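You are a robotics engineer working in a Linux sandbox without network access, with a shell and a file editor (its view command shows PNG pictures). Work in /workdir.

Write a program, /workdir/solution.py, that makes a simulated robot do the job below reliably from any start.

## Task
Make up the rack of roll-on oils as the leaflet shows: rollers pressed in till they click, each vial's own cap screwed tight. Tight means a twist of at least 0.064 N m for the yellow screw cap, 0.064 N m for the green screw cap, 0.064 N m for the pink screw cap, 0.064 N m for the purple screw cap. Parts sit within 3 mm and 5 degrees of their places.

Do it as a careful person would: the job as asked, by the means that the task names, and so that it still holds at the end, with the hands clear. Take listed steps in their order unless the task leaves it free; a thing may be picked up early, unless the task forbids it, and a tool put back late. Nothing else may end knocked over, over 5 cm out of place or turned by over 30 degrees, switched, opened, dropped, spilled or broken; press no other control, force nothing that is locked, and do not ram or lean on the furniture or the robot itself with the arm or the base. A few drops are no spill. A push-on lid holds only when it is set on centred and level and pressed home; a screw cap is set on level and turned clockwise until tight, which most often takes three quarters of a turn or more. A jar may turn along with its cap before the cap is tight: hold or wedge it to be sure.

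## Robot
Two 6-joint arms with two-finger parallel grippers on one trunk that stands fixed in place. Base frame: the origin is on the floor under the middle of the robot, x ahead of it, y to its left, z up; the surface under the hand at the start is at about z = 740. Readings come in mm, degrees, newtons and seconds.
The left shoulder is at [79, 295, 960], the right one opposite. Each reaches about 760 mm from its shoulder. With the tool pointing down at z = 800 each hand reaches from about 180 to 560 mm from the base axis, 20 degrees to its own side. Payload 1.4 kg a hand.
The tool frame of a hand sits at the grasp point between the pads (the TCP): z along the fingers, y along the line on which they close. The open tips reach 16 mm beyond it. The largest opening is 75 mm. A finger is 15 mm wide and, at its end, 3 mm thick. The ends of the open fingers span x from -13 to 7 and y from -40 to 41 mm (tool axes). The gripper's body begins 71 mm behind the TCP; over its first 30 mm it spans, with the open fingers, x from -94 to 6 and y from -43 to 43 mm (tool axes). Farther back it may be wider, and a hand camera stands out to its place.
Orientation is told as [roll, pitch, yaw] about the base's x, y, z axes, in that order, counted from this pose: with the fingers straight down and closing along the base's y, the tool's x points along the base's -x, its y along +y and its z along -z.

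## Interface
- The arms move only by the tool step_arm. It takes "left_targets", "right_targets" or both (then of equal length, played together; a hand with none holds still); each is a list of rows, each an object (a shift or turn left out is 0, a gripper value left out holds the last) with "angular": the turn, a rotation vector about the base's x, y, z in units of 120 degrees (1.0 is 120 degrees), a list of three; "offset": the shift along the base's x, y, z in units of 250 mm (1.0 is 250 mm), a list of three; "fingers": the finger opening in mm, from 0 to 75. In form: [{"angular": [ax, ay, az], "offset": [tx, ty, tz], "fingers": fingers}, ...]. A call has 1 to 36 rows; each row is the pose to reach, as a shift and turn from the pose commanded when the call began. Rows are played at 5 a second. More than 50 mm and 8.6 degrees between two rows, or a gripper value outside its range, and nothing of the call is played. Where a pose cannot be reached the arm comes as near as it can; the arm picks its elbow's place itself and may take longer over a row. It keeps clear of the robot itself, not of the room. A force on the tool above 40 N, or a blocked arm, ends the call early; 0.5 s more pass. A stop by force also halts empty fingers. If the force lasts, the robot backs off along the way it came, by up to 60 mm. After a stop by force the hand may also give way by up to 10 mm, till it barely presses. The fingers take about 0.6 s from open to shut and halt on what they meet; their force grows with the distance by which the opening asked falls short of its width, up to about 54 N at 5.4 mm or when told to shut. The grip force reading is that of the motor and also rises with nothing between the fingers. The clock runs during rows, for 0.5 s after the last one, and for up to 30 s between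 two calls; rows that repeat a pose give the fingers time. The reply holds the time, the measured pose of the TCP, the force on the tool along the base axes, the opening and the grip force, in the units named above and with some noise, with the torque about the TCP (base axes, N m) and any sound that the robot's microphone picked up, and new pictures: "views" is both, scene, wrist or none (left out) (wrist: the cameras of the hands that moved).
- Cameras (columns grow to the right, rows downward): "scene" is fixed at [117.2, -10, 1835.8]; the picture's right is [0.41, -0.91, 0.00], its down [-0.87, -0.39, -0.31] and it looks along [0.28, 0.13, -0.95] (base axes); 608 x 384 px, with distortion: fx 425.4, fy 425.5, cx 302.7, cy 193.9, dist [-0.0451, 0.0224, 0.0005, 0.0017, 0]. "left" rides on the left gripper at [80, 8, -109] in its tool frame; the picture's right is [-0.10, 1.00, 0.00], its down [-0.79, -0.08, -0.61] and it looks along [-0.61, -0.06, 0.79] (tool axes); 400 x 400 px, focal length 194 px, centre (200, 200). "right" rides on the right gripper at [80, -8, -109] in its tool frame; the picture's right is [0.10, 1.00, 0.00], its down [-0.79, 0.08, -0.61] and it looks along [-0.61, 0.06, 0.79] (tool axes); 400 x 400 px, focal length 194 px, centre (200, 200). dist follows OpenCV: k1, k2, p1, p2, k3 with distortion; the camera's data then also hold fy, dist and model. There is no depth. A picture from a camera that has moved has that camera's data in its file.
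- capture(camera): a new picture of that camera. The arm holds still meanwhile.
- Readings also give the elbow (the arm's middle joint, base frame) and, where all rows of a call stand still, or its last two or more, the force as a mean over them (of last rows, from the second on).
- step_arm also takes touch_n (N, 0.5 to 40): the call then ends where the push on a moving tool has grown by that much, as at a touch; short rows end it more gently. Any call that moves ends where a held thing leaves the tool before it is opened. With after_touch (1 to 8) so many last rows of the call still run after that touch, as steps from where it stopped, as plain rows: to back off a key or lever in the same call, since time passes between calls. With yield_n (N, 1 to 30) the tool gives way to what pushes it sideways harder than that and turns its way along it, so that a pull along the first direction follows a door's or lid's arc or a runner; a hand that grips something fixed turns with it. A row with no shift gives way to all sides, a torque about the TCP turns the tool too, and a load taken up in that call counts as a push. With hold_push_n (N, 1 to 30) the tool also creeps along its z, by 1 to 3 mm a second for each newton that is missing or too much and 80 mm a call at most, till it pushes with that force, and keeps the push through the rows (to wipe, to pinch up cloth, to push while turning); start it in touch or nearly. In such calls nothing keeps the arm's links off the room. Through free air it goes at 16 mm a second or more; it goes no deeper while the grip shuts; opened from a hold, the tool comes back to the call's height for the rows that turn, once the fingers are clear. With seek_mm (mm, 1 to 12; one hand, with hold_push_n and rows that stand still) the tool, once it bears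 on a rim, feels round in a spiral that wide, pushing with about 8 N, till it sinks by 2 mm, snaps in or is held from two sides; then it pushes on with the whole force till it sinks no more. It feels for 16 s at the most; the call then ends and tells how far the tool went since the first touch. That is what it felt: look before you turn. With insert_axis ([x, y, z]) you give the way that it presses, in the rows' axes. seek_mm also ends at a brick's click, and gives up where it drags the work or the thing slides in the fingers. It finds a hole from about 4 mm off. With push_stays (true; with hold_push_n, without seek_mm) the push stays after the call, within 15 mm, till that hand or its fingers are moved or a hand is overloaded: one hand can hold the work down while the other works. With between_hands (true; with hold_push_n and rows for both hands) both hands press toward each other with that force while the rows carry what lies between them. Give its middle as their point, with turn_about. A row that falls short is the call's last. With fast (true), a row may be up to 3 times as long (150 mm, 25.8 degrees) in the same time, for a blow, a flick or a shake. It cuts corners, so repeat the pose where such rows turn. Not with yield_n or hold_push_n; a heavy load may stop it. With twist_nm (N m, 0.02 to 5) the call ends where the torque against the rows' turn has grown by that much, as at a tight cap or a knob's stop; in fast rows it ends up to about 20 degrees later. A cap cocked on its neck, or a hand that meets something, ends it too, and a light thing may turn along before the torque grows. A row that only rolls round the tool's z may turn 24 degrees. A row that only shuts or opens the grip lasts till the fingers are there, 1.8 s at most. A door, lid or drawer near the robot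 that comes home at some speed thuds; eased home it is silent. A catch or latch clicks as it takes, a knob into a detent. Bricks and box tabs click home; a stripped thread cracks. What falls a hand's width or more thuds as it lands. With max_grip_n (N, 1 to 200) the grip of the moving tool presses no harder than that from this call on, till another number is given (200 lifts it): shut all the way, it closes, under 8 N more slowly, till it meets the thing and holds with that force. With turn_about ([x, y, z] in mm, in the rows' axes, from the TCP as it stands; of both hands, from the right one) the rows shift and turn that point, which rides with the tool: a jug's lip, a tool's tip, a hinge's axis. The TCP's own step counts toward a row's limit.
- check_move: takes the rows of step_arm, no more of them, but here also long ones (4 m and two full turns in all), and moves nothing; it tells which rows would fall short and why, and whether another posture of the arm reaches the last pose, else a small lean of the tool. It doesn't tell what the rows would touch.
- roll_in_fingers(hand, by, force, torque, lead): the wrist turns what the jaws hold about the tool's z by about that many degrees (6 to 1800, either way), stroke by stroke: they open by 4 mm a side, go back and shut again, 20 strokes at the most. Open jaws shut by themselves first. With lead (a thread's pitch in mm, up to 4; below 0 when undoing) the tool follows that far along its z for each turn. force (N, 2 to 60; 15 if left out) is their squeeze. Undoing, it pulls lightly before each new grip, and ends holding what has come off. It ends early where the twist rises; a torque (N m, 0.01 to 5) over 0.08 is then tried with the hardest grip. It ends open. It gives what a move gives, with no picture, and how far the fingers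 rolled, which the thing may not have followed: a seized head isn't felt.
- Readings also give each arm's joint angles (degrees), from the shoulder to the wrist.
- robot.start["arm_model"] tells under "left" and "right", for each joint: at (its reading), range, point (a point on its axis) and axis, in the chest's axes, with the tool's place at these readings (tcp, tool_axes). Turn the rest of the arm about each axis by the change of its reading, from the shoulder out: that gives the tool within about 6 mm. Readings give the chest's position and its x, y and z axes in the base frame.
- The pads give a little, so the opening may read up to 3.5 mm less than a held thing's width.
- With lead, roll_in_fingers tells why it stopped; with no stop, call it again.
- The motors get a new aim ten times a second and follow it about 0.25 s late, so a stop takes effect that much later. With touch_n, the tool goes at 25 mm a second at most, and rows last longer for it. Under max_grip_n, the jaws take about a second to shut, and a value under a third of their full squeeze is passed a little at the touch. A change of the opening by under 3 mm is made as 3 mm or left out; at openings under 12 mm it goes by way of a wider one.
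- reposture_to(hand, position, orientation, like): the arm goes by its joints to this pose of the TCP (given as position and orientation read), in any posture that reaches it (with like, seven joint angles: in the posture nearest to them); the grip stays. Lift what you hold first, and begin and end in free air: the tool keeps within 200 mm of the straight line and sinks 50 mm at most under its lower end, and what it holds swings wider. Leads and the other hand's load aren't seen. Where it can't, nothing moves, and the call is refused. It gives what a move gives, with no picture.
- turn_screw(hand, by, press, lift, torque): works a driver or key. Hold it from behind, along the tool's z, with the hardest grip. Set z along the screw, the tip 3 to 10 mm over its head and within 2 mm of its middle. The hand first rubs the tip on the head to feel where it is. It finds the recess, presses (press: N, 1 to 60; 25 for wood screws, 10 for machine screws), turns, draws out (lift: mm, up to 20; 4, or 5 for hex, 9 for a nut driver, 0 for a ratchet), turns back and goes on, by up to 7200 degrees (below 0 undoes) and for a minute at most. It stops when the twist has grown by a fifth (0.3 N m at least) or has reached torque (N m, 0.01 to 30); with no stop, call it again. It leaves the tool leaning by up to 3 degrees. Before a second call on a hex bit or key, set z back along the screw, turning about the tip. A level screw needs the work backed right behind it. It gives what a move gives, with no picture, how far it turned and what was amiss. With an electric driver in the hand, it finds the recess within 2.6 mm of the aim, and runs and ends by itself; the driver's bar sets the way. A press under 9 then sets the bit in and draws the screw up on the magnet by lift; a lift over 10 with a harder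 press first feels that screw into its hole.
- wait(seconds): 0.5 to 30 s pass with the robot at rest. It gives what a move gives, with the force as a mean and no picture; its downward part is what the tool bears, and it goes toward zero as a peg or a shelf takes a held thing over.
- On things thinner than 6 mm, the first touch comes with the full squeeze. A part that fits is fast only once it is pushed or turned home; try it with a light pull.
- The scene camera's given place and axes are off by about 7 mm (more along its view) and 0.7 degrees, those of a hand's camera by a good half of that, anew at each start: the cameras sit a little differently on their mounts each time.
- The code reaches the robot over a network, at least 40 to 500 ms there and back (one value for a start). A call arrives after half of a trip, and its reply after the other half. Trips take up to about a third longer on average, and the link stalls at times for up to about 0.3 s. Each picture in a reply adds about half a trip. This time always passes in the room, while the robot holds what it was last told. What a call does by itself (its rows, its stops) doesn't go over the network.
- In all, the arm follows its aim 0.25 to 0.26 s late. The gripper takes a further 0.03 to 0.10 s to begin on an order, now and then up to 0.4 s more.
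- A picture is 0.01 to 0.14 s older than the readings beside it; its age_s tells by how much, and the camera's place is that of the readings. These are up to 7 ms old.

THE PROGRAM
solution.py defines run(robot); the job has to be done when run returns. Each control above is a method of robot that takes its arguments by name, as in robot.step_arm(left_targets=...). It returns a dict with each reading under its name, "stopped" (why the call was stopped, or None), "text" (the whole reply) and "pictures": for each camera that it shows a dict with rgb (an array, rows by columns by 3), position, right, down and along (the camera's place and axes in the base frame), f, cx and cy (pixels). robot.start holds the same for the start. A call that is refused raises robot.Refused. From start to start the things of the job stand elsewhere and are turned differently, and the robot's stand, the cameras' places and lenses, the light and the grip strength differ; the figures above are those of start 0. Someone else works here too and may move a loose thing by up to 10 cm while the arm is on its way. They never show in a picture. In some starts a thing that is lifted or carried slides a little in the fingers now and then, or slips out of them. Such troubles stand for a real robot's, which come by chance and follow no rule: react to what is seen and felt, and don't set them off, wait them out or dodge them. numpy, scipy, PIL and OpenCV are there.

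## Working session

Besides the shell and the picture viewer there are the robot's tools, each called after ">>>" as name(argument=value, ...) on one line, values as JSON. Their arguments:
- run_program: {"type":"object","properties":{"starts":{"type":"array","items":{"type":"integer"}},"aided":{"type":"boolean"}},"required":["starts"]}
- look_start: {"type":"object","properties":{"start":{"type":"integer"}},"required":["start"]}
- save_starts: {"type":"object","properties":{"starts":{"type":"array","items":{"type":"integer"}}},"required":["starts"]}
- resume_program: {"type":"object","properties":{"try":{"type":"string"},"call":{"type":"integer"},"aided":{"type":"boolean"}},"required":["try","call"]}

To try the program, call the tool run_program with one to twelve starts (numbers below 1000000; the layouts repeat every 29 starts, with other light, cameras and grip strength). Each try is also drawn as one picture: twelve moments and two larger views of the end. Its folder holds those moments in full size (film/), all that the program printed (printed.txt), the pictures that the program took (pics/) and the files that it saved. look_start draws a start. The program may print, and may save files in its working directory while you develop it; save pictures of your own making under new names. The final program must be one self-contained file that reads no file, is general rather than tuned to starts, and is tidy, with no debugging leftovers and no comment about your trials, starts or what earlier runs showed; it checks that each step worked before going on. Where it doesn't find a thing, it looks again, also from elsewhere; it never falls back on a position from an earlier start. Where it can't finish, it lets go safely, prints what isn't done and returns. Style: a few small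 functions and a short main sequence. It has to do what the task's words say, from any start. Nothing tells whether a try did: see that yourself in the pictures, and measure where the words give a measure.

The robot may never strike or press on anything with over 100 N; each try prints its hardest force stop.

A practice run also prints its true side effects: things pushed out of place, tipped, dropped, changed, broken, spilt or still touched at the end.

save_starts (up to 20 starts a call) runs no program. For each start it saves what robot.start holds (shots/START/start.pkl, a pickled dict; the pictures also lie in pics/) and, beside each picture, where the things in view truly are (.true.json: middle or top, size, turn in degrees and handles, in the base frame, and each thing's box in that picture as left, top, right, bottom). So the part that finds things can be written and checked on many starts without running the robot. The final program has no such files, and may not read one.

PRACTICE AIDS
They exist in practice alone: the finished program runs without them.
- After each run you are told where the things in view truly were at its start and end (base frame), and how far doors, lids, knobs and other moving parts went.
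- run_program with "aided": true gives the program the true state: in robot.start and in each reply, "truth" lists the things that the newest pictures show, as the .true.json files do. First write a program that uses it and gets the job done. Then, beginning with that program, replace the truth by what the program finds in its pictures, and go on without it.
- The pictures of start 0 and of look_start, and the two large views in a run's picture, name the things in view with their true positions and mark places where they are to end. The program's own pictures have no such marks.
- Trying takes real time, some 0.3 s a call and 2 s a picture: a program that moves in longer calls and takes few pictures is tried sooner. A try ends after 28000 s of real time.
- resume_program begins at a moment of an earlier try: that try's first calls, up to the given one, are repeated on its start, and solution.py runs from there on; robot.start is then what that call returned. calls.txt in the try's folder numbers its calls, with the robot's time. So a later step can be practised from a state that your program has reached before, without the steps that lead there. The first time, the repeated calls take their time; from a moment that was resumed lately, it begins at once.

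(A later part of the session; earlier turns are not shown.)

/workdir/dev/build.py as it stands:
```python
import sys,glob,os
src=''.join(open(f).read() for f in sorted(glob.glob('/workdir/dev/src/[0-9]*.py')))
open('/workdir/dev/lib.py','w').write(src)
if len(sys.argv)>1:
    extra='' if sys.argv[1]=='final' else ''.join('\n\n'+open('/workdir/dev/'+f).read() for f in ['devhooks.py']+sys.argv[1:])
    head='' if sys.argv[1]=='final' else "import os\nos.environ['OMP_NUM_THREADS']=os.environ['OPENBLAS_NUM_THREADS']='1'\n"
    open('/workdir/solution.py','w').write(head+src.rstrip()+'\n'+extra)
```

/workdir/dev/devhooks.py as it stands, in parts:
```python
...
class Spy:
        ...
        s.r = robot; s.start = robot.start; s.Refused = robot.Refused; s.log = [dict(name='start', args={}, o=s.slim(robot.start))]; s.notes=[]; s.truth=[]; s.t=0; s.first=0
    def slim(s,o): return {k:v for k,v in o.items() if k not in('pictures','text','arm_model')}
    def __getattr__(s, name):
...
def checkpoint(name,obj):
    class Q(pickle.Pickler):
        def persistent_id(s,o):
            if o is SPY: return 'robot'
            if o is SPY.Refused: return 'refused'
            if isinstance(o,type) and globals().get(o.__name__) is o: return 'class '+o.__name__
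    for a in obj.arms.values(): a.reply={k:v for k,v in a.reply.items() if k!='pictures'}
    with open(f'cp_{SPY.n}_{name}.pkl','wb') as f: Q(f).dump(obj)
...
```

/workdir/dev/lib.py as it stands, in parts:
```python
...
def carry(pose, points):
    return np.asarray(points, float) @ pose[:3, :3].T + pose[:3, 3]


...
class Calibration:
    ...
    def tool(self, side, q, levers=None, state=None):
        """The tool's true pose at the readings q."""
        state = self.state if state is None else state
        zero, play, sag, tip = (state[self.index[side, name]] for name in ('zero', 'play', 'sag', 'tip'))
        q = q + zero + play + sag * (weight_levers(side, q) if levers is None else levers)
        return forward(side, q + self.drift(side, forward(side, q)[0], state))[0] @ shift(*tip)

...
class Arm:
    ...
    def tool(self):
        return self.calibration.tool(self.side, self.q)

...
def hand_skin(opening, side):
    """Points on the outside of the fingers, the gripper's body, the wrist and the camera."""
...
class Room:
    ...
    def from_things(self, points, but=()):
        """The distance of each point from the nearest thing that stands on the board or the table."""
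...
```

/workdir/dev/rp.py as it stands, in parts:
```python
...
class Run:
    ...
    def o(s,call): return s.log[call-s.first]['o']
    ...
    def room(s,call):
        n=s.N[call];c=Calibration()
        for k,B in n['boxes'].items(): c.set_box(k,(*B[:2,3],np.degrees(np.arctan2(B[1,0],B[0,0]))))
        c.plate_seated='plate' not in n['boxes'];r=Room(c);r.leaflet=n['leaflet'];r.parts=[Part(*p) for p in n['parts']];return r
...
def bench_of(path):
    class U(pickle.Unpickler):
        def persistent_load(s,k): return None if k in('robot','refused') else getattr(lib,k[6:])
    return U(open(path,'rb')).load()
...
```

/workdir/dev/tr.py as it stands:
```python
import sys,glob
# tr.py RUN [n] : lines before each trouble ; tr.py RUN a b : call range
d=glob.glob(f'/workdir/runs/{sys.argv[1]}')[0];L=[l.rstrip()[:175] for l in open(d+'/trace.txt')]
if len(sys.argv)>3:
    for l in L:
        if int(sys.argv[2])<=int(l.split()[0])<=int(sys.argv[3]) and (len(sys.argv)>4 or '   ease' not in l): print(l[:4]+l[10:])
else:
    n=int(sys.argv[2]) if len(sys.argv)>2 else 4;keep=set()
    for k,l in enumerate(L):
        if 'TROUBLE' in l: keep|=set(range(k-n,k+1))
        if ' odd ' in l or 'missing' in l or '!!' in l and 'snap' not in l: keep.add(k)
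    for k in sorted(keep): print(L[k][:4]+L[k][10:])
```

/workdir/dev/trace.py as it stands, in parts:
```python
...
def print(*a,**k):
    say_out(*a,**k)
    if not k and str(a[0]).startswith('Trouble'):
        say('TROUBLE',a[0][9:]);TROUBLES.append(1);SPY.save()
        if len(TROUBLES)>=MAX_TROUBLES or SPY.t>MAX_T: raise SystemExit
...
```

>>> run_program(starts=[123,143,116,117,118,121,124,125,126,128,129,130], aided=true)

```text
start 123: the program ran to its end; ended at 1381 s after 635 calls; force stops 0; side effects: none; picture: runs/034_start123/film.png
truly, at the start (base frame, mm): bamboo base middle [499.0, 82.0, 763.0], turned -91.0 degrees; hole plate middle [599.0, 90.0, 756.0], turned -91.0 degrees; yellow oil vial middle [452.0, 378.0, 786.0], turned 143.0 degrees; green oil vial middle [451.0, 311.0, 786.0], turned 105.0 degrees; pink oil vial middle [678.0, 384.0, 786.0], turned -91.0 degrees; purple oil vial middle [446.0, 255.0, 786.0], turned -144.0 degrees; roller insert middle [664.0, 11.0, 760.0], turned 155.0 degrees; yellow screw cap middle [530.0, -148.0, 763.0], turned -26.0 degrees; roller insert middle [692.0, 125.0, 748.0], turned -48.0 degrees; green screw cap middle [668.0, -207.0, 763.0], turned 111.0 degrees; roller insert middle [545.0, -92.0, 760.0], turned -108.0 degrees; pink screw cap middle [539.0, -239.0, 763.0], turned -57.0 degrees; roller insert middle [487.0, -69.0, 760.0], turned -127.0 degrees; purple screw cap middle [452.0, -208.0, 763.0], turned 58.0 degrees; oil board middle [559.0, 81.0, 744.0], turned -91.0 degrees
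truly, at the end (base frame, mm): bamboo base middle [501.0, 82.0, 763.0], turned -92.0 degrees; hole plate middle [501.0, 82.0, 778.0], turned -92.0 degrees; yellow oil vial middle [504.0, 167.0, 792.0], turned -84.0 degrees; green oil vial middle [501.0, 111.0, 792.0], turned -114.0 degrees; pink oil vial middle [501.0, 55.0, 792.0], turned 102.0 degrees; purple oil vial middle [498.0, -3.0, 792.0], turned 3.0 degrees; yellow screw cap middle [504.0, 167.0, 833.0], turned -20.0 degrees; roller insert middle [498.0, -3.0, 832.0], turned 165.0 degrees; green screw cap middle [501.0, 111.0, 833.0], turned 145.0 degrees; pink screw cap middle [501.0, 55.0, 833.0], turned 31.0 degrees; purple screw cap middle [498.0, -3.0, 833.0], turned 86.0 degrees; oil board middle [559.0, 81.0, 744.0], turned -91.0 degrees
The rack is made up.
calls 635 t 1380 cpu 60 MB 422

start 143: the program ran to its end; ended at 1584 s after 730 calls; force stops 0; side effects: none; picture: runs/034_start143/film.png
truly, at the start (base frame, mm): bamboo base middle [495.0, 30.0, 763.0], turned -90.0 degrees; hole plate middle [595.0, 40.0, 756.0], turned -90.0 degrees; yellow oil vial middle [515.0, 280.0, 786.0], turned 75.0 degrees; green oil vial middle [465.0, 265.0, 786.0], turned 125.0 degrees; pink oil vial middle [597.0, 351.0, 786.0], turned -167.0 degrees; purple oil vial middle [460.0, 188.0, 786.0], turned 46.0 degrees; roller insert middle [698.0, -39.0, 751.0], turned 179.0 degrees; yellow screw cap middle [538.0, -167.0, 763.0], turned 99.0 degrees; roller insert middle [655.0, 51.0, 760.0], turned -175.0 degrees; green screw cap middle [475.0, -132.0, 763.0], turned 64.0 degrees; roller insert middle [424.0, -120.0, 748.0], turned -179.0 degrees; pink screw cap middle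 [661.0, -308.0, 763.0], turned -89.0 degrees; roller insert middle [507.0, -350.0, 748.0], turned -70.0 degrees; purple screw cap middle [444.0, -263.0, 763.0], turned 60.0 degrees; oil board middle [555.0, 30.0, 744.0], turned -90.0 degrees
truly, at the end (base frame, mm): bamboo base middle [497.0, 32.0, 763.0], turned -91.0 degrees; hole plate middle [498.0, 31.0, 778.0], turned -91.0 degrees; yellow oil vial middle [498.0, 116.0, 792.0], turned -127.0 degrees; green oil vial middle [497.0, 60.0, 792.0], turned -145.0 degrees; pink oil vial middle [498.0, 3.0, 792.0], turned 10.0 degrees; purple oil vial middle [497.0, -52.0, 792.0], turned -165.0 degrees; roller insert middle [497.0, -52.0, 832.0], turned 6.0 degrees; yellow screw cap middle [498.0, 116.0, 833.0], turned 160.0 degrees; green screw cap middle [497.0, 60.0, 833.0], turned 48.0 degrees; pink screw cap middle [498.0, 3.0, 833.0], turned 21.0 degrees; purple screw cap middle [497.0, -52.0, 833.0], turned 82.0 degrees; oil board middle [555.0, 30.0, 744.0], turned -90.0 degrees
Trouble: a pose is out of reach.
The rack is made up.
calls 730 t 1584 cpu 78 MB 414

start 116: the program ran to its end; ended at 1727 s after 702 calls; force stops 0; side effects: none; picture: runs/034_start116/film.png
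truly, at the start (base frame, mm): bamboo base middle [445.0, 180.0, 763.0], turned -90.0 degrees; hole plate middle [545.0, 190.0, 756.0], turned -90.0 degrees; yellow oil vial middle [449.0, 343.0, 786.0], turned 5.0 degrees; green oil vial middle [436.0, 510.0, 786.0], turned 180.0 degrees; pink oil vial middle [560.0, 422.0, 786.0], turned -50.0 degrees; purple oil vial middle [345.0, 548.0, 754.0], turned -92.0 degrees; roller insert middle [614.0, 27.0, 760.0], turned 141.0 degrees; yellow screw cap middle [652.0, -51.0, 753.0], turned -89.0 degrees; roller insert middle [621.0, 168.0, 760.0], turned -127.0 degrees; green screw cap middle [349.0, 7.0, 753.0], turned 92.0 degrees; roller insert middle [614.0, -113.0, 760.0], turned -22.0 degrees; pink screw cap middle [506.0, -123.0, 763.0], turned 4.0 degrees; roller insert middle [656.0, -164.0, 748.0], turned 71.0 degrees; purple screw cap middle [319.0, -41.0, 754.0], turned 16.0 degrees; oil board middle [505.0, 180.0, 744.0], turned -90.0 degrees
truly, at the end (base frame, mm): bamboo base middle [447.0, 182.0, 763.0], turned -91.0 degrees; hole plate middle [447.0, 183.0, 778.0], turned -91.0 degrees; yellow oil vial middle [447.0, 266.0, 792.0], turned 178.0 degrees; green oil vial middle [447.0, 211.0, 792.0], turned -44.0 degrees; pink oil vial middle [446.0, 155.0, 792.0], turned 75.0 degrees; purple oil vial middle [444.0, 100.0, 792.0], turned -106.0 degrees; yellow screw cap middle [447.0, 266.0, 833.0], turned 117.0 degrees; green screw cap middle [447.0, 211.0, 833.0], turned -5.0 degrees; pink screw cap middle [446.0, 155.0, 833.0], turned 32.0 degrees; purple screw cap middle [444.0, 100.0, 833.0], turned 22.0 degrees; oil board middle [505.0, 180.0, 744.0], turned -90.0 degrees
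Trouble: the roller is no longer where it was.
The rack is made up.
calls 702 t 1727 cpu 78 MB 414

start 117: the program ran to its end; ended at 1816 s after 737 calls; force stops 0; side effects: none; picture: runs/034_start117/film.png
truly, at the start (base frame, mm): bamboo base middle [445.0, 30.0, 763.0], turned -90.0 degrees; hole plate middle [569.0, 37.0, 756.0], turned 91.0 degrees; yellow oil vial middle [409.0, 338.0, 786.0], turned 146.0 degrees; green oil vial middle [429.0, 266.0, 786.0], turned 86.0 degrees; pink oil vial middle [498.0, 257.0, 786.0], turned -155.0 degrees; purple oil vial middle [457.0, 184.0, 786.0], turned -178.0 degrees; roller insert middle [566.0, 177.0, 760.0], turned 138.0 degrees; yellow screw cap middle [657.0, -264.0, 753.0], turned -80.0 degrees; roller insert middle [646.0, 35.0, 751.0], turned -116.0 degrees; green screw cap middle [348.0, -157.0, 753.0], turned 101.0 degrees; roller insert middle [509.0, -146.0, 760.0], turned 33.0 degrees; pink screw cap middle [353.0, 164.0, 753.0], turned -96.0 degrees; roller insert middle [503.0, -282.0, 760.0], turned -168.0 degrees; purple screw cap middle [373.0, -331.0, 753.0], turned 143.0 degrees; oil board middle [505.0, 30.0, 744.0], turned -90.0 degrees; roller block middle [560.0, -198.0, 755.0], turned -90.0 degrees
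truly, at the end (base frame, mm): bamboo base middle [447.0, 31.0, 763.0], turned -91.0 degrees; hole plate middle [446.0, 32.0, 778.0], turned 89.0 degrees; yellow oil vial middle [448.0, 117.0, 792.0], turned -60.0 degrees; green oil vial middle [447.0, 61.0, 792.0], turned -141.0 degrees; pink oil vial middle [445.0, 3.0, 792.0], turned -92.0 degrees; purple oil vial middle [444.0, -52.0, 792.0], turned -75.0 degrees; roller insert middle [445.0, 3.0, 832.0], turned -152.0 degrees; yellow screw cap middle [448.0, 117.0, 833.0], turned -117.0 degrees; roller insert middle [444.0, -52.0, 832.0], turned 25.0 degrees; green screw cap middle [447.0, 61.0, 833.0], turned -80.0 degrees; pink screw cap middle [445.0, 3.0, 833.0], turned 9.0 degrees; purple screw cap middle [444.0, -52.0, 833.0], turned 154.0 degrees; oil board middle [505.0, 30.0, 744.0], turned -90.0 degrees; roller block middle [560.0, -198.0, 755.0], turned -90.0 degrees
Trouble: the roller is no longer where it was.
Trouble: the roller has slid in the fingers.
The rack is made up.
calls 737 t 1816 cpu 88 MB 446

start 118: the program ran to its end; ended at 1697 s after 745 calls; force stops 1, the hardest at 40 N; side effects: none; picture: runs/034_start118/film.png
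truly, at the start (base frame, mm): bamboo base middle [445.0, 80.0, 763.0], turned -90.0 degrees; hole plate middle [545.0, 90.0, 756.0], turned -90.0 degrees; yellow oil vial middle [457.0, 285.0, 786.0], turned -123.0 degrees; green oil vial middle [397.0, 307.0, 786.0], turned -122.0 degrees; pink oil vial middle [619.0, 328.0, 786.0], turned -16.0 degrees; purple oil vial middle [390.0, 359.0, 786.0], turned 102.0 degrees; roller insert middle [612.0, 43.0, 760.0], turned 67.0 degrees; yellow screw cap middle [460.0, -177.0, 763.0], turned 11.0 degrees; roller insert middle [648.0, -70.0, 751.0], turned -179.0 degrees; green screw cap middle [659.0, -231.0, 753.0], turned -86.0 degrees; roller insert middle [479.0, -119.0, 760.0], turned -173.0 degrees; pink screw cap middle [506.0, -231.0, 763.0], turned -34.0 degrees; roller insert middle [640.0, -146.0, 748.0], turned 75.0 degrees; purple screw cap middle [302.0, -128.0, 754.0], turned 56.0 degrees; oil board middle [505.0, 80.0, 744.0], turned -90.0 degrees
truly, at the end (base frame, mm): bamboo base middle [446.0, 83.0, 763.0], turned -91.0 degrees; hole plate middle [446.0, 83.0, 778.0], turned -91.0 degrees; green oil vial middle [446.0, 112.0, 792.0], turned -1.0 degrees; pink oil vial middle [446.0, 56.0, 792.0], turned 146.0 degrees; purple oil vial middle [445.0, -1.0, 792.0], turned -147.0 degrees; green screw cap middle [446.0, 112.0, 833.0], turned -1.0 degrees; pink screw cap middle [446.0, 56.0, 833.0], turned 3.0 degrees; purple screw cap middle [445.0, -1.0, 833.0], turned 48.0 degrees; oil board middle [505.0, 80.0, 744.0], turned -90.0 degrees
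Trouble: the roller is no longer where it was.
Trouble: the left arm was stopped: stopped in row 11 (left hand): the force on the tool passed its limit at 40 N (the readings are from after the stop); the commanded pose is now the measured one.
The rack is made up.
calls 745 t 1697 cpu 96 MB 416

start 121: the program ran to its end; ended at 1347 s after 610 calls; force stops 0; side effects: none; picture: runs/034_start121/film.png
truly, at the start (base frame, mm): bamboo base middle [445.0, -20.0, 763.0], turned -90.0 degrees; hole plate middle [545.0, -10.0, 756.0], turned -90.0 degrees; yellow oil vial middle [479.0, 193.0, 786.0], turned -89.0 degrees; green oil vial middle [400.0, 194.0, 786.0], turned -77.0 degrees; pink oil vial middle [554.0, 255.0, 786.0], turned 4.0 degrees; purple oil vial middle [340.0, -32.0, 754.0], turned -90.0 degrees; roller insert middle [644.0, -145.0, 751.0], turned 65.0 degrees; yellow screw cap middle [465.0, -288.0, 763.0], turned 43.0 degrees; roller insert middle [610.0, -114.0, 760.0], turned 89.0 degrees; green screw cap middle [386.0, -196.0, 763.0], turned 113.0 degrees; roller insert middle [591.0, -313.0, 760.0], turned 56.0 degrees; pink screw cap middle [442.0, -195.0, 763.0], turned 38.0 degrees; roller insert middle [516.0, -199.0, 760.0], turned 78.0 degrees; purple screw cap middle [444.0, -342.0, 763.0], turned 60.0 degrees; roller block middle [560.0, -248.0, 755.0], turned -90.0 degrees; oil board middle [505.0, -20.0, 744.0], turned -90.0 degrees
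truly, at the end (base frame, mm): bamboo base middle [447.0, -18.0, 763.0], turned -91.0 degrees; hole plate middle [446.0, -17.0, 778.0], turned -91.0 degrees; yellow oil vial middle [448.0, 68.0, 792.0], turned 81.0 degrees; green oil vial middle [446.0, 11.0, 792.0], turned 102.0 degrees; pink oil vial middle [445.0, -45.0, 792.0], turned 123.0 degrees; purple oil vial middle [444.0, -101.0, 792.0], turned -168.0 degrees; yellow screw cap middle [448.0, 68.0, 833.0], turned 92.0 degrees; green screw cap middle [446.0, 11.0, 833.0], turned 159.0 degrees; roller insert middle [446.0, 11.0, 832.0], turned -64.0 degrees; pink screw cap middle [445.0, -45.0, 833.0], turned 37.0 degrees; purple screw cap middle [444.0, -101.0, 833.0], turned 76.0 degrees; roller block middle [560.0, -248.0, 755.0], turned -90.0 degrees; oil board middle [505.0, -20.0, 744.0], turned -90.0 degrees
Trouble: the fingers did not close on the roller.
The rack is made up.
calls 610 t 1347 cpu 62 MB 414

start 124: the program ran to its end; ended at 1427 s after 557 calls; force stops 0; side effects: none; picture: runs/034_start124/film.png
truly, at the start (base frame, mm): bamboo base middle [458.0, 70.0, 763.0], turned -92.0 degrees; hole plate middle [558.0, 77.0, 756.0], turned -92.0 degrees; yellow oil vial middle [352.0, 270.0, 754.0], turned 88.0 degrees; green oil vial middle [478.0, 398.0, 786.0], turned -16.0 degrees; pink oil vial middle [623.0, 337.0, 786.0], turned -150.0 degrees; purple oil vial middle [450.0, 322.0, 786.0], turned 147.0 degrees; roller insert middle [529.0, -88.0, 757.0], turned 88.0 degrees; yellow screw cap middle [496.0, -253.0, 763.0], turned -98.0 degrees; roller insert middle [610.0, 42.0, 760.0], turned -89.0 degrees; green screw cap middle [500.0,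 -139.0, 763.0], turned 26.0 degrees; roller insert middle [397.0, -89.0, 760.0], turned 81.0 degrees; pink screw cap middle [498.0, -82.0, 763.0], turned -120.0 degrees; roller insert middle [470.0, -203.0, 760.0], turned 53.0 degrees; purple screw cap middle [319.0, -165.0, 754.0], turned 178.0 degrees; oil board middle [518.0, 68.0, 744.0], turned -92.0 degrees
truly, at the end (base frame, mm): bamboo base middle [460.0, 72.0, 763.0], turned -93.0 degrees; hole plate middle [460.0, 72.0, 778.0], turned -93.0 degrees; yellow oil vial middle [464.0, 156.0, 792.0], turned 127.0 degrees; green oil vial middle [462.0, 100.0, 792.0], turned 93.0 degrees; pink oil vial middle [459.0, 44.0, 792.0], turned 6.0 degrees; purple oil vial middle [457.0, -11.0, 792.0], turned -132.0 degrees; yellow screw cap middle [464.0, 156.0, 833.0], turned -44.0 degrees; roller insert middle [457.0, -11.0, 832.0], turned 46.0 degrees; green screw cap middle [462.0, 100.0, 833.0], turned 22.0 degrees; pink screw cap middle [459.0, 44.0, 833.0], turned -107.0 degrees; purple screw cap middle [457.0, -11.0, 833.0], turned 124.0 degrees; oil board middle [518.0, 68.0, 744.0], turned -92.0 degrees
The rack is made up.
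calls 557 t 1427 cpu 55 MB 414

start 125: the program ran to its end; ended at 1445 s after 610 calls; force stops 0; side effects: none; picture: runs/034_start125/film.png
truly, at the start (base frame, mm): bamboo base middle [445.0, 80.0, 763.0], turned -90.0 degrees; hole plate middle [545.0, 90.0, 756.0], turned -90.0 degrees; yellow oil vial middle [525.0, 260.0, 786.0], turned -90.0 degrees; green oil vial middle [450.0, 298.0, 786.0], turned -166.0 degrees; pink oil vial middle [520.0, 363.0, 786.0], turned -145.0 degrees; purple oil vial middle [412.0, 418.0, 786.0], turned -14.0 degrees; roller insert middle [614.0, 44.0, 760.0], turned 69.0 degrees; yellow screw cap middle [653.0, -215.0, 753.0], turned 93.0 degrees; roller insert middle [637.0, 175.0, 751.0], turned 126.0 degrees; green screw cap middle [447.0, -104.0, 763.0], turned -141.0 degrees; roller insert middle [511.0, -106.0, 760.0], turned -93.0 degrees; pink screw cap middle [514.0, -236.0, 763.0], turned -25.0 degrees; roller insert middle [521.0, -176.0, 757.0], turned 86.0 degrees; purple screw cap middle [301.0, -138.0, 754.0], turned -86.0 degrees; oil board middle [505.0, 80.0, 744.0], turned -90.0 degrees
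truly, at the end (base frame, mm): bamboo base middle [447.0, 82.0, 763.0], turned -91.0 degrees; hole plate middle [446.0, 82.0, 778.0], turned -91.0 degrees; green oil vial middle [446.0, 111.0, 792.0], turned -13.0 degrees; pink oil vial middle [446.0, 55.0, 792.0], turned -27.0 degrees; purple oil vial middle [444.0, -1.0, 792.0], turned 107.0 degrees; green screw cap middle [446.0, 111.0, 833.0], turned -117.0 degrees; pink screw cap middle [446.0, 55.0, 833.0], turned -12.0 degrees; purple screw cap middle [444.0, -1.0, 833.0], turned -64.0 degrees; oil board middle [505.0, 80.0, 744.0], turned -90.0 degrees
Trouble: the fingers did not close on the roller.
The rack is made up.
calls 610 t 1445 cpu 59 MB 414

start 126: the program ran to its end; ended at 1375 s after 552 calls; force stops 0; side effects: none; picture: runs/034_start126/film.png
truly, at the start (base frame, mm): bamboo base middle [445.0, 180.0, 763.0], turned -90.0 degrees; hole plate middle [586.0, 289.0, 756.0], turned 65.0 degrees; yellow oil vial middle [449.0, 490.0, 786.0], turned 76.0 degrees; green oil vial middle [446.0, 341.0, 786.0], turned 16.0 degrees; pink oil vial middle [596.0, 449.0, 786.0], turned -167.0 degrees; purple oil vial middle [388.0, 384.0, 786.0], turned 110.0 degrees; roller insert middle [634.0, -11.0, 751.0], turned -97.0 degrees; yellow screw cap middle [623.0, -75.0, 763.0], turned -16.0 degrees; roller insert middle [650.0, 48.0, 751.0], turned 174.0 degrees; green screw cap middle [409.0, -6.0, 763.0], turned -35.0 degrees; roller insert middle [552.0, -157.0, 760.0], turned 111.0 degrees; pink screw cap middle [466.0, -194.0, 753.0], turned -10.0 degrees; roller insert middle [521.0, -17.0, 760.0], turned 2.0 degrees; purple screw cap middle [350.0, -64.0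, 754.0], turned -90.0 degrees; oil board middle [505.0, 180.0, 744.0], turned -90.0 degrees
truly, at the end (base frame, mm): bamboo base middle [447.0, 181.0, 763.0], turned -91.0 degrees; hole plate middle [446.0, 181.0, 778.0], turned 89.0 degrees; green oil vial middle [446.0, 209.0, 792.0], turned 150.0 degrees; pink oil vial middle [445.0, 153.0, 792.0], turned -41.0 degrees; purple oil vial middle [444.0, 98.0, 792.0], turned -135.0 degrees; green screw cap middle [446.0, 209.0, 833.0], turned -36.0 degrees; pink screw cap middle [445.0, 153.0, 833.0], turned 172.0 degrees; purple screw cap middle [444.0, 98.0, 833.0], turned -87.0 degrees; oil board middle [505.0, 180.0, 744.0], turned -90.0 degrees
The rack is made up.
calls 552 t 1375 cpu 49 MB 414

start 128: the program ran to its end; ended at 1634 s after 658 calls; force stops 0; side effects: none; picture: runs/034_start128/film.png
truly, at the start (base frame, mm): bamboo base middle [445.0, 80.0, 763.0], turned -90.0 degrees; hole plate middle [545.0, 90.0, 756.0], turned -90.0 degrees; yellow oil vial middle [462.0, 395.0, 786.0], turned 69.0 degrees; green oil vial middle [423.0, 335.0, 786.0], turned -33.0 degrees; pink oil vial middle [616.0, 318.0, 786.0], turned 42.0 degrees; purple oil vial middle [340.0, 274.0, 754.0], turned -91.0 degrees; roller insert middle [615.0, 77.0, 760.0], turned 108.0 degrees; yellow screw cap middle [654.0, -217.0, 753.0], turned 92.0 degrees; roller insert middle [546.0, -48.0, 760.0], turned -95.0 degrees; green screw cap middle [659.0, -148.0, 753.0], turned -98.0 degrees; roller insert middle [487.0, -236.0, 760.0], turned 96.0 degrees; pink screw cap middle [494.0, -70.0, 763.0], turned -66.0 degrees; roller insert middle [505.0, -159.0, 760.0], turned -78.0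 degrees; purple screw cap middle [403.0, -258.0, 763.0], turned 49.0 degrees; oil board middle [505.0, 80.0, 744.0], turned -90.0 degrees
truly, at the end (base frame, mm): bamboo base middle [447.0, 82.0, 763.0], turned -91.0 degrees; hole plate middle [447.0, 83.0, 778.0], turned -91.0 degrees; yellow oil vial middle [448.0, 168.0, 792.0], turned -142.0 degrees; green oil vial middle [447.0, 110.0, 792.0], turned 90.0 degrees; pink oil vial middle [446.0, 56.0, 792.0], turned 160.0 degrees; purple oil vial middle [445.0, -2.0, 792.0], turned -85.0 degrees; yellow screw cap middle [448.0, 168.0, 833.0], turned -94.0 degrees; green screw cap middle [447.0, 110.0, 833.0], turned -51.0 degrees; pink screw cap middle [446.0, 56.0, 833.0], turned -74.0 degrees; purple screw cap middle [445.0, -2.0, 833.0], turned 87.0 degrees; oil board middle [505.0, 80.0, 744.0], turned -90.0 degrees
Trouble: the left arm was stopped: stopped in row 5 (left hand): the held thing left the tool; the commanded pose is now the measured one.
The rack is made up.
calls 658 t 1634 cpu 76 MB 414

start 129: the program ran to its end; ended at 1376 s after 613 calls; force stops 0; side effects: none; picture: runs/034_start129/film.png
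truly, at the start (base frame, mm): bamboo base middle [445.0, 80.0, 763.0], turned -90.0 degrees; hole plate middle [545.0, 90.0, 756.0], turned -90.0 degrees; yellow oil vial middle [462.0, 261.0, 786.0], turned 69.0 degrees; green oil vial middle [448.0, 396.0, 786.0], turned 45.0 degrees; pink oil vial middle [578.0, 352.0, 786.0], turned -142.0 degrees; purple oil vial middle [347.0, 128.0, 754.0], turned 96.0 degrees; roller insert middle [674.0, 56.0, 748.0], turned 159.0 degrees; yellow screw cap middle [511.0, -100.0, 763.0], turned 176.0 degrees; roller insert middle [600.0, 96.0, 760.0], turned 55.0 degrees; green screw cap middle [387.0, -46.0, 763.0], turned -11.0 degrees; pink screw cap middle [461.0, -248.0, 763.0], turned -8.0 degrees; roller insert middle [453.0, -76.0, 760.0], turned 131.0 degrees; purple screw cap middle [432.0, -148.0, 763.0], turned 44.0 degrees; oil board middle [505.0, 80.0, 744.0], turned -90.0 degrees; roller block middle [560.0, -148.0, 755.0], turned -90.0 degrees
truly, at the end (base frame, mm): bamboo base middle [446.0, 82.0, 763.0], turned -91.0 degrees; hole plate middle [446.0, 83.0, 778.0], turned -91.0 degrees; yellow oil vial middle [446.0, 168.0, 792.0], turned -151.0 degrees; green oil vial middle [445.0, 112.0, 792.0], turned 165.0 degrees; pink oil vial middle [445.0, 56.0, 792.0], turned -12.0 degrees; purple oil vial middle [443.0, 0.0, 792.0], turned 5.0 degrees; yellow screw cap middle [446.0, 168.0, 833.0], turned -150.0 degrees; green screw cap middle [445.0, 112.0, 833.0], turned 72.0 degrees; pink screw cap middle [445.0, 56.0, 833.0], turned 29.0 degrees; purple screw cap middle [443.0, 0.0, 833.0], turned 34.0 degrees; oil board middle [505.0, 80.0, 744.0], turned -90.0 degrees; roller block middle [560.0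, -148.0, 755.0], turned -90.0 degrees
The rack is made up.
calls 613 t 1376 cpu 69 MB 414

start 130: the program ran to its end; ended at 1510 s after 591 calls; force stops 0; side effects: none; picture: runs/034_start130/film.png
truly, at the start (base frame, mm): bamboo base middle [445.0, 80.0, 763.0], turned -90.0 degrees; hole plate middle [545.0, 90.0, 756.0], turned -90.0 degrees; yellow oil vial middle [453.0, 236.0, 786.0], turned -55.0 degrees; green oil vial middle [465.0, 365.0, 786.0], turned 48.0 degrees; pink oil vial middle [607.0, 394.0, 786.0], turned 158.0 degrees; purple oil vial middle [403.0, 387.0, 786.0], turned -26.0 degrees; roller insert middle [643.0, 208.0, 751.0], turned 145.0 degrees; yellow screw cap middle [496.0, -294.0, 753.0], turned -174.0 degrees; roller insert middle [619.0, -3.0, 760.0], turned 76.0 degrees; green screw cap middle [486.0, -219.0, 763.0], turned 93.0 degrees; roller insert middle [597.0, -248.0, 760.0], turned 11.0 degrees; pink screw cap middle [467.0, -171.0, 763.0], turned 166.0 degrees; roller insert middle [542.0, -244.0, 760.0], turned 39.0 degrees; purple screw cap middle [251.0, -117.0, 754.0], turned 85.0 degrees; roller block middle [560.0, -148.0, 755.0], turned -90.0 degrees; oil board middle [505.0, 80.0, 744.0], turned -90.0 degrees
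truly, at the end (base frame, mm): bamboo base middle [446.0, 81.0, 763.0], turned -91.0 degrees; hole plate middle [446.0, 82.0, 778.0], turned -91.0 degrees; yellow oil vial middle [448.0, 167.0, 792.0], turned 109.0 degrees; green oil vial middle [447.0, 111.0, 792.0], turned 168.0 degrees; pink oil vial middle [446.0, 55.0, 792.0], turned -38.0 degrees; purple oil vial middle [444.0, -1.0, 792.0], turned 101.0 degrees; yellow screw cap middle [448.0, 167.0, 833.0], turned 146.0 degrees; green screw cap middle [447.0, 111.0, 833.0], turned 108.0 degrees; pink screw cap middle [446.0, 55.0, 833.0], turned -158.0 degrees; purple screw cap middle [444.0, -1.0, 833.0], turned 53.0 degrees; roller block middle [560.0, -148.0, 755.0], turned -90.0 degrees; oil board middle [505.0, 80.0, 744.0], turned -90.0 degrees
Trouble: the yellow cap is no longer where it was.
The rack is made up.
calls 591 t 1510 cpu 53 MB 414
```

```bash
cd /workdir/dev; python3 audit.py 034 | cut -c1-200; for s in 143 118; do echo == $s; python3 tr.py 034_start$s 7; done; for s in 121 125 116 117 130; do echo == $s; python3 tr.py 034_start$s 2 | grep -v " odd "; done
```

```text
116 [(540, 4), (540, 4), (540, 4), (540, 4)] [832, 832, 832, 832]
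117 [(540, 4), (540, 4), (540, 4), (541, 4)] [832, 832, 832, 832]
118 [(540, 4), (540, 4), (540, 4), (540, 4)] [832, 832, 832, 832]
121 [(540, 4), (541, 4), (539, 4), (539, 4)] [832, 832, 832, 832]
123 [(541, 4), (540, 4), (540, 4), (541, 4)] [832, 832, 832, 832]
124 [(540, 4), (541, 4), (541, 4), (540, 4)] [832, 832, 832, 832]
125 [(540, 4), (540, 4), (540, 4), (541, 4)] [832, 832, 832, 832]
126 [(541, 4), (540, 4), (540, 4), (540, 4)] [832, 832, 832, 832]
128 [(540, 4), (540, 4), (539, 4), (540, 4)] [832, 832, 832, 832]
129 [(540, 4), (540, 4), (540, 4), (541, 4)] [832, 832, 832, 832]
130 [(540, 4), (540, 4), (540, 4), (541, 4)] [832, 832, 832, 832]
143 [(540, 4), (540, 4), (540, 4), (540, 4)] [832, 832, 832, 832]
== 143
 300 plan roller right lean 55.0 cost 6 loose -> [320. 100. 751.] T0
 303   locate roller [698. -42. 751.] T0 | true T0 err [-1.4 -0.6  0. ] q 0.40
 305   locate roller [702. -40. 751.] T180 | true T0 err [2.6 1.3 0. ] q -0.07
 305   look round roller T 180
 312   locate roller [698. -42. 751.] T0 | true T0 err [-1.1 -0.7  0. ] q 0.33
 312 plan roller right lean 53.75 cost 1 loose -> [320. 100. 751.] T0
 315   locate roller [698. -41. 751.] T0 | true T0 err [-1.1  0.3  0. ] q 0.40
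 315 TROUBLE a pose is out of reach.
== 118
 128   release purple vial [446.8  -2.6 754.9]
 131   look base [51. 13.] err [ 0.1 -0.8]
 131   seated purple vial [447.  -3. 792.] T0 | true T0 err [ 0.1 -2.2 -0.1] q 0.43
 131 STEP fit_roller yellow
 131 plan roller left lean 30 cost 0  -> goal
 133   locate roller [ 480. -118.  760.] T0 | true T0 err [-0.5 -1.7  0. ] q 0.73
 135   locate roller [ 480. -118.  760.] T0 | true T93 err [-49.5 -60.7   2. ] q -0.62
 135 TROUBLE the roller is no longer where it was.
 177 plan roller left lean 35 cost 0 loose -> [320. 100. 748.] T0
 180   locate roller [528. -59. 757.] T90 | true T90 err [-0.3 -1.9  0.4] q 0.47
 182   locate roller [529. -59. 757.] T90 | true T90 err [ 0.7 -1.8  0.4] q 0.51
 184     ease [524.5 -57.3 768.1] off [-1.1 -1.6  0.5] [-0.  -0.1 -0.2]
 187   load 21.6 true-est in tool [ 0.5  1.  -0.6] T89/90
 187   pick opening 21.6 true-est in tool [ 0.5  1.  -0.6] T89/90
 189    !! None stopped in row 11 (left hand): the force on the tool passed its limit at 40 N (the readings are from after the stop); the commanded pose is now the measu
 189 TROUBLE the left arm was stopped: stopped in row 11 (left hand): the force on the tool passed its limit at 40 N (the readings are from after the stop); the commande
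 222   odd roller [ 642. -142.  749.] T135 | true T90 err [0.9 1.2 1.2]
== 121
 247     ease [444.9 -50.7 849.3] off [-0.2 -0.7 -0.5] [ 2.2  1.9 -0.1]
 248     ease [444.9 -50.7 852.8] off [-0.4  0.3  0.1] [2.3 1.8 0. ]
 249 TROUBLE the fingers did not close on the roller.
== 125
 249     ease [624.1 181.4 775.2] off [-0.8 -0.1  0.3] [0.1 0.1 0. ]
 250   pick opening 0.0
 250 TROUBLE the fingers did not close on the roller.
== 116
 224   locate roller [320.  82. 751.] T0 | true T0 err [-1.3 -0.8  0. ] q 0.52
 226   locate roller [320.  82. 751.] T0 | true T0 err [84.6 -4.3  0. ] q -0.68
 226 TROUBLE the roller is no longer where it was.
== 117
 137   locate roller [ 503. -283.  760.] T0 | true T0 err [ 0.1 -1.3  0. ] q 0.73
 139   locate roller [ 503. -283.  760.] T0 | true T31 err [ 87.9 -36.6  -1. ] q -0.59
 139 TROUBLE the roller is no longer where it was.
 212   load 15.4 true-est in tool [ 4.3 -1.3 -0.4] T82/90
 212   pick opening 15.4 true-est in tool [ 4.3 -1.3 -0.4] T82/90
 212 TROUBLE the roller has slid in the fingers.
== 130
 283    !! thud None
 284   look round yellow cap T 12
 290   locate yellow cap [324. 122. 889.] T12 | true T90 err [ -85.8 -122.3  127. ] q -1.00
 290 TROUBLE the yellow cap is no longer where it was.
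```

```bash
cd /workdir/dev; python3 tr.py 034_start121 232 310 x | cut -c1-150; echo; python3 tr.py 034_start130 268 290 x| cut -c1-150; echo;  python3 tr.py 034_start118 187 225 x| cut -c1-150; python3 - <<'E'
from rp import *
R=Run('034_start118')
for c in range(186,194):
    e=R.log[c];o=e['o'];print(c,e['name'],e['args'] if e['name']!='reposture_to' else '',o.get('left_position'),o.get('left_ft_force'),o.get('left_joint angles'),o.get('right_position'),o.get('left_grip_width'))
E
```

```text
 233   load 15.6 true-est in tool [-3.3  0.1 -1.6] T3/3
 233   look base [80. 21.] err [-0.3 -1.2]
 233   AIM ERROR roller [ 1.3 -1.1] z 3.1 target [0.4 2.2]
 234     ease [439.2 -52.2 860.2] off [-0.8 -1.1 -1.7] [ 1.4 -2.4  0. ]
 235     ease [439.2 -52.2 848.2] off [4.3 2.4 4.6] [ 2.  -3.4  0. ]
 236     press 8 off [4.1 2.2 3.6] F [-0.6  0.7  8.6]
 237     press 15 off [2.6 0.9 1.3] F [ 0.  -0.2 13.6]
 238     press 21 off [ 0.8  0.4 -0.6] F [-0.2 -0.4 18.9]
 239     press 26 off [ 0.3 -0.6 -2.2] F [ 0.8 -0.9 20.8]
 240     press 3.5 off [5.  2.7 4.6] F [-0.1 -0.1  5.1]
 240   release roller [451.6 -45.4 825.2]
 244   look base [64. 31.] err [-1.4 -1.3]
 246   look base [58. 29.] err [-1.3 -1.1]
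 247     ease [444.9 -50.7 849.3] off [-0.2 -0.7 -0.5] [ 2.2  1.9 -0.1]
 248     ease [444.9 -50.7 852.8] off [-0.4  0.3  0.1] [2.3 1.8 0. ]
 249 TROUBLE the fingers did not close on the roller.
 286 SURVEY {'block': [559.0, -249.0, 90.0], 'base': [444.0, -21.0, 270.0], 'board': [504.0, -21.0, -90.0]}
 286   rack ['vial roller!', 'vial roller!', 'vial', 'vial']
 286   look round roller T 90
 292   locate roller [566. -63. 757.] T90 | true T90 err [-0.9 -0.8  0.4] q 0.70
 292 plan roller right lean 110 cost 2  -> [ 320. -111.  748.] T90
 294   locate roller [566. -63. 757.] T90 | true T90 err [-0.6 -1.1  0.4] q 0.60
 296   locate roller [566. -63. 757.] T90 | true T90 err [-0.6 -1.2  0.4] q 0.68
 298     ease [566.4 -64.9 771. ] off [ 0.6 -0.1  0.3] [ 0.  -0.1  0.2]
 301   load 15.4 true-est in tool [-0.5  0.2  0.2] T90/90
 301   pick opening 15.4 true-est in tool [-0.5  0.2  0.2] T90/90
 303     ease [ 320.  -100.2  760. ] off [ 0.6 -0.6  0.4] [ 0.  -0.1 -0.2]
 303   release roller [ 320.6 -111.6  747.8]
 305   look round roller T 90

 271   locate yellow cap [ 496. -297.  753.] T90 | true T89 err [ 0.4 -1.1  0. ] q 0.73
 271 plan yellow cap right lean 55 cost 1  -> [320. 100. 740.] T0
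 273   locate yellow cap [ 497. -297.  753.] T90 | true T89 err [ 0.7 -1.2  0. ] q 0.59
 275   locate yellow cap [ 496. -296.  753.] T90 | true T89 err [ 0.1 -0.5  0. ] q 0.60
 277     ease [ 497.  -303.2  761.1] off [-0.2  0.3 -0.5] [-3.3 -0.5 -0.2]
 280   load 25.8 true-est in tool [-0.6 -1.7  0.1] T86/87
 280   pick opening 25.8 true-est in tool [-0.6 -1.7  0.1] T86/87
 282     ease [310.2 100.  760.8] off [  3.6  20.3 134.3] [10.6 -6.1  0.2]
 282   release yellow cap [325.8 124.2 874.9]
 283    !! thud None
 284   look round yellow cap T 12
 290   locate yellow cap [324. 122. 889.] T12 | true T90 err [ -85.8 -122.3  127. ] q -1.00
 290 TROUBLE the yellow cap is no longer where it was.

 187   load 21.6 true-est in tool [ 0.5  1.  -0.6] T89/90
 187   pick opening 21.6 true-est in tool [ 0.5  1.  -0.6] T89/90
 189    !! None stopped in row 11 (left hand): the force on the tool passed its limit at 40 N (the readings are from after the stop); the commanded po
 189 TROUBLE the left arm was stopped: stopped in row 11 (left hand): the force on the tool passed its limit at 40 N (the readings are from after the 
 197     ease [524.3 -57.6 766.7] off [1.  0.3 0.9] [-0.1  0.   0.1]
 197   release roller [522.6 -67.4 757.3]
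 222 SURVEY {'board': [506.0, 82.0, -90.0], 'base': [447.0, 82.0, 270.0], 'block': [562.0, -147.0, 90.0]}
 222   rack ['vial', 'vial', 'vial', 'vial']
 222   odd roller [ 642. -142.  749.] T135 | true T90 err [0.9 1.2 1.2]
 222   look round roller T 90
186 step_arm {} [518.0, -71.9, 823.0] [-2.2, 0.5, -0.6] [40.0, 53.7, 0.0, 68.5, 19.2, 97.9, 18.2] [234.4, -499.0, 959.5] 21.6
187 capture {'camera': 'left'} None None None None None
188 step_arm {} [307.5, 84.4, 818.7] [0.8, -1.9, -1.0] [39.8, 5.0, 0.0, 149.1, -14.9, 89.1, 6.1] [234.3, -499.0, 959.5] 21.6
189 step_arm {} [307.5, 83.5, 772.1] [0.5, -0.8, 0.6] [40.0, 17.6, 0.0, 151.6, -30.1, 89.3, 6.3] [234.8, -498.9, 959.4] 21.6
190 step_arm {} [307.6, 83.7, 772.0] [0.4, 0.2, -0.3] [39.9, 17.6, 0.0, 151.6, -30.1, 89.3, 6.3] [234.6, -498.9, 959.4] 21.6
191 step_arm {} [306.5, 85.7, 815.7] [-1.1, 1.6, 0.5] [39.8, 5.4, 0.0, 149.6, -15.7, 89.2, 6.0] [234.7, -498.8, 959.4] 21.6
192 reposture_to  [306.3, 85.6, 815.9] [0.9, 0.9, -0.1] [39.8, 5.3, 0.0, 149.6, -15.7, 89.2, 6.0] [234.6, -498.9, 959.4] 21.6
193 step_arm {} [306.4, 85.6, 815.9] [-0.1, 0.2, -0.6] [39.8, 5.3, 0.0, 149.6, -15.7, 89.1, 6.0] [238.2, -498.9, 957.4] 21.6
```

```bash
cd /workdir/dev; python3 - <<'E'
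from rp import *
R=Run('034_start130')
for c in range(279,286):
    e=R.log[c];o=e['o'];print(c,e['name'],o.get('time_s'),o.get('right_position'),o.get('right_orientation'),o.get('right_ft_force'),o.get('right_joint angles'),o.get('right_elbow'),o.get('left_position'),o.get('stopped'))
R=Run('034_start118');b=bench_of(glob.glob(R.dir+'/cp_*_fit_rolleryellow.pkl')[0]);room=R.room(182);c=b.calibration
for call in (188,189):
    q=np.delete(R.o(call)['left_joint angles'],2);tool=c.tool(1,q);sk=hand_skin(22,1);P=carry(tool,sk);t=room.from_things(P,[p for p in room.parts if p.kind=='roller'])
    print(tool.round(2)[:3],R.o(call)['left_elbow'])
    for i in np.argsort(t)[:4]: print(' t',sk[i].round(),P[i].round(),t[i].round(1))
print(c.state[c.index[1,'stand']],c.state[c.index[1,'zero']],c.state[c.index[1,'mount']])
E
sed -n '282,286p' ../runs/034_start130/calls.txt | cut -c1-400; sed -n '189,191p' ../runs/034_start118/calls.txt | cut -c1-400
```

```text
279 step_arm 647.4 [494.9, -304.2, 805.6] [3.2, 29.2, -80.5] [0.8, -1.1, 0.2] [-15.5, 57.7, 0.0, 69.2, 63.2, 62.3, 63.3] [294.1, -365.1, 1101.1] [229.7, 493.0, 963.3] None
280 capture None None None None None None None None
281 step_arm 654.1 [308.4, 130.8, 904.1] [28.3, -61.2, -24.2] [-0.9, -1.6, 4.2] [73.6, 29.5, 0.0, 102.9, 7.0, 146.0, 58.5] [102.2, -155.8, 1189.7] [229.7, 493.0, 963.3] None
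282 step_arm 655.2 [308.4, 130.8, 904.1] [28.3, -61.2, -24.1] [0.0, -1.0, 2.7] [73.6, 29.5, 0.0, 102.8, 7.0, 146.0, 58.5] [102.2, -155.8, 1189.7] [229.7, 493.0, 963.3] None
283 step_arm 656.8 [309.5, 131.6, 904.9] [29.0, -61.3, -24.7] [-0.8, 0.1, 0.7] [73.5, 29.4, 0.0, 103.0, 6.2, 146.0, 58.1] [102.2, -155.8, 1189.7] [229.7, 493.0, 963.3] None
284 step_arm 664.2 [315.6, 148.6, 1077.7] [53.1, -60.6, -46.4] [0.5, 2.5, 0.0] [74.2, 19.3, 0.0, 84.9, 20.7, 149.0, 55.1] [89.0, -197.2, 1208.9] [229.6, 493.1, 963.3] None
285 step_arm 667.2 [391.0, 166.0, 1063.3] [14.1, -42.4, 38.1] [1.4, 1.2, -0.6] [52.6, 51.1, 0.0, 19.2, 65.6, 85.9, 10.7] [196.9, -121.2, 1125.7] [229.7, 493.1, 963.3] None
[[ -0.65   0.61   0.46 315.41]
 [  0.49   0.79  -0.36 102.42]
 [ -0.58  -0.    -0.81 804.73]] [92.9, 273.1, 1222.9]
 t [ 108.   -6. -119.] [187. 193. 839.] 14.7
 t [  96.   -7. -128.] [189. 190. 853.] 17.4
 t [  84.   -9. -138.] [192. 186. 867.] 20.1
 t [ 106.   11. -119.] [198. 206. 840.] 26.1
[[ -0.65   0.61   0.46 316.11]
 [  0.49   0.79  -0.36 102.01]
 [ -0.58  -0.    -0.81 758.91]] [136.0, 236.0, 1211.9]
 t [ 108.   -6. -119.] [187. 193. 793.] 15.2
 t [  96.   -7. -128.] [190. 189. 807.] 17.9
 t [  84.   -9. -138.] [193. 186. 821.] 20.6
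 t [ 106.   11. -119.] [199. 205. 794.] 26.6
[19.47 -1.35 -1.98  0.15 -1.16 -0.  ] [ 0.5   0.55  0.24  4.22  1.62 -3.14] [-3.64  1.78  4.53 -0.02 -0.48  0.27]
282 655.2 s step_arm
283 656.8 s step_arm
284 664.2 s step_arm
285 667.2 s step_arm
286 667.6 s capture
189 360.8 s step_arm
190 362.5 s step_arm
191 365.0 s step_arm
```

```bash
cd /workdir/dev; ls ../runs/034_start130/cp_*; python3 - <<'E'
s=open('devhooks.py').read().replace("if k not in('pictures','text','arm_model')}","if k not in('pictures','arm_model')}");open('devhooks.py','w').write(s)
E
cat > exp13.py <<'E'
RESUME='/workdir/runs/034_start130/cp_264_screw_capyellow.pkl';MAX_TROUBLES=1
E
python3 build.py trace.py exp13.py
```

```text
../runs/034_start130/cp_112_rack_vialpurple.pkl
../runs/034_start130/cp_131_fit_rolleryellow.pkl
../runs/034_start130/cp_173_fit_rollergreen.pkl
../runs/034_start130/cp_195_fit_rollerpink.pkl
../runs/034_start130/cp_230_fit_rollerpurple.pkl
../runs/034_start130/cp_265_screw_capyellow.pkl
../runs/034_start130/cp_2_steady_base.pkl
../runs/034_start130/cp_37_seat_plate.pkl
../runs/034_start130/cp_406_screw_capgreen.pkl
../runs/034_start130/cp_467_screw_cappink.pkl
../runs/034_start130/cp_528_screw_cappurple.pkl
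../runs/034_start130/cp_55_rack_vialyellow.pkl
../runs/034_start130/cp_74_rack_vialgreen.pkl
../runs/034_start130/cp_93_rack_vialpink.pkl
```

```bash
cd /workdir/dev; sed -i 's/cp_264/cp_265/' exp13.py; python3 build.py trace.py exp13.py; tail -3 ../solution.py
```

```text
RESUME='/workdir/runs/034_start130/cp_265_screw_capyellow.pkl';MAX_TROUBLES=1
```

>>> resume_program(try="034_start130", call=265, aided=true)

```text
start 130: the program ran to its end; ended at 617 s after 0 calls; force stops 0; side effects: none; picture: runs/035_start130/film.png
truly, at the start (base frame, mm): bamboo base middle [445.0, 80.0, 763.0], turned -90.0 degrees; hole plate middle [545.0, 90.0, 756.0], turned -90.0 degrees; yellow oil vial middle [453.0, 236.0, 786.0], turned -55.0 degrees; green oil vial middle [465.0, 365.0, 786.0], turned 48.0 degrees; pink oil vial middle [607.0, 394.0, 786.0], turned 158.0 degrees; purple oil vial middle [403.0, 387.0, 786.0], turned -26.0 degrees; roller insert middle [643.0, 208.0, 751.0], turned 145.0 degrees; yellow screw cap middle [496.0, -294.0, 753.0], turned -174.0 degrees; roller insert middle [619.0, -3.0, 760.0], turned 76.0 degrees; green screw cap middle [486.0, -219.0, 763.0], turned 93.0 degrees; roller insert middle [597.0, -248.0, 760.0], turned 11.0 degrees; pink screw cap middle [467.0, -171.0, 763.0], turned 166.0 degrees; roller insert middle [542.0, -244.0, 760.0], turned 39.0 degrees; purple screw cap middle [251.0, -117.0, 754.0], turned 85.0 degrees; roller block middle [560.0, -148.0, 755.0], turned -90.0 degrees; oil board middle [505.0, 80.0, 744.0], turned -90.0 degrees
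truly, at the end (base frame, mm): bamboo base middle [446.0, 81.0, 763.0], turned -90.0 degrees; hole plate middle [445.0, 81.0, 778.0], turned -90.0 degrees; yellow oil vial middle [445.0, 164.0, 792.0], turned -70.0 degrees; green oil vial middle [445.0, 110.0, 792.0], turned 10.0 degrees; pink oil vial middle [445.0, 54.0, 792.0], turned 135.0 degrees; purple oil vial middle [446.0, -2.0, 792.0], turned -78.0 degrees; roller insert middle [446.0, -2.0, 832.0], turned 93.0 degrees; yellow screw cap middle [496.0, -294.0, 753.0], turned -174.0 degrees; roller insert middle [445.0, 54.0, 832.0], turned 107.0 degrees; green screw cap middle [486.0, -219.0, 763.0], turned 93.0 degrees; roller insert middle [445.0, 110.0, 832.0], turned 56.0 degrees; pink screw cap middle [467.0, -171.0, 763.0], turned 166.0 degrees; roller insert middle [445.0, 164.0, 832.0], turned 61.0 degrees; purple screw cap middle [251.0, -117.0, 754.0], turned 85.0 degrees; oil board middle [505.0, 80.0, 744.0], turned -90.0 degrees; roller block middle [560.0, -148.0, 755.0], turned -90.0 degrees
Traceback (most recent call last):
  File "solution.py", line 2078, in _
    try: f(SPY)
         ~^^^^^
  File "solution.py", line 1911, in run
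    done = [colour for colour in colours if persist(bench, step, colour)]
                                            ~~~~~~~^^^^^^^^^^^^^^^^^^^^^
  File "solution.py", line 1959, in new
    def new(*a,**k): return after(old,*a,**k)
                            ~~~~~^^^^^^^^^^^^
  File "solution.py", line 2063, in _
    b.lastpic=None;say('STEP',step.__name__,*d);checkpoint(step.__name__+''.join(d),b)
                                                ~~~~~~~~~~^^^^^^^^^^^^^^^^^^^^^^^^^^^^
  File "solution.py", line 1948, in checkpoint
    with open(f'cp_{SPY.n}_{name}.pkl','wb') as f: Q(f).dump(obj)
                                                   ~~~~~~~~~^^^^^
_pickle.PicklingError: Can't pickle <class '<run_path>.Bench'>: import of module '<run_path>' failed
calls 265 t 0 cpu 1 MB 57
```

```bash
cd /workdir/dev; python3 - <<'E'
s=open('trace.py').read().replace("checkpoint(step.__name__+''.join(d),b)","RESUME or checkpoint(step.__name__+''.join(d),b)");open('trace.py','w').write(s)
E
python3 build.py trace.py exp13.py
```

```text
(no output)
```

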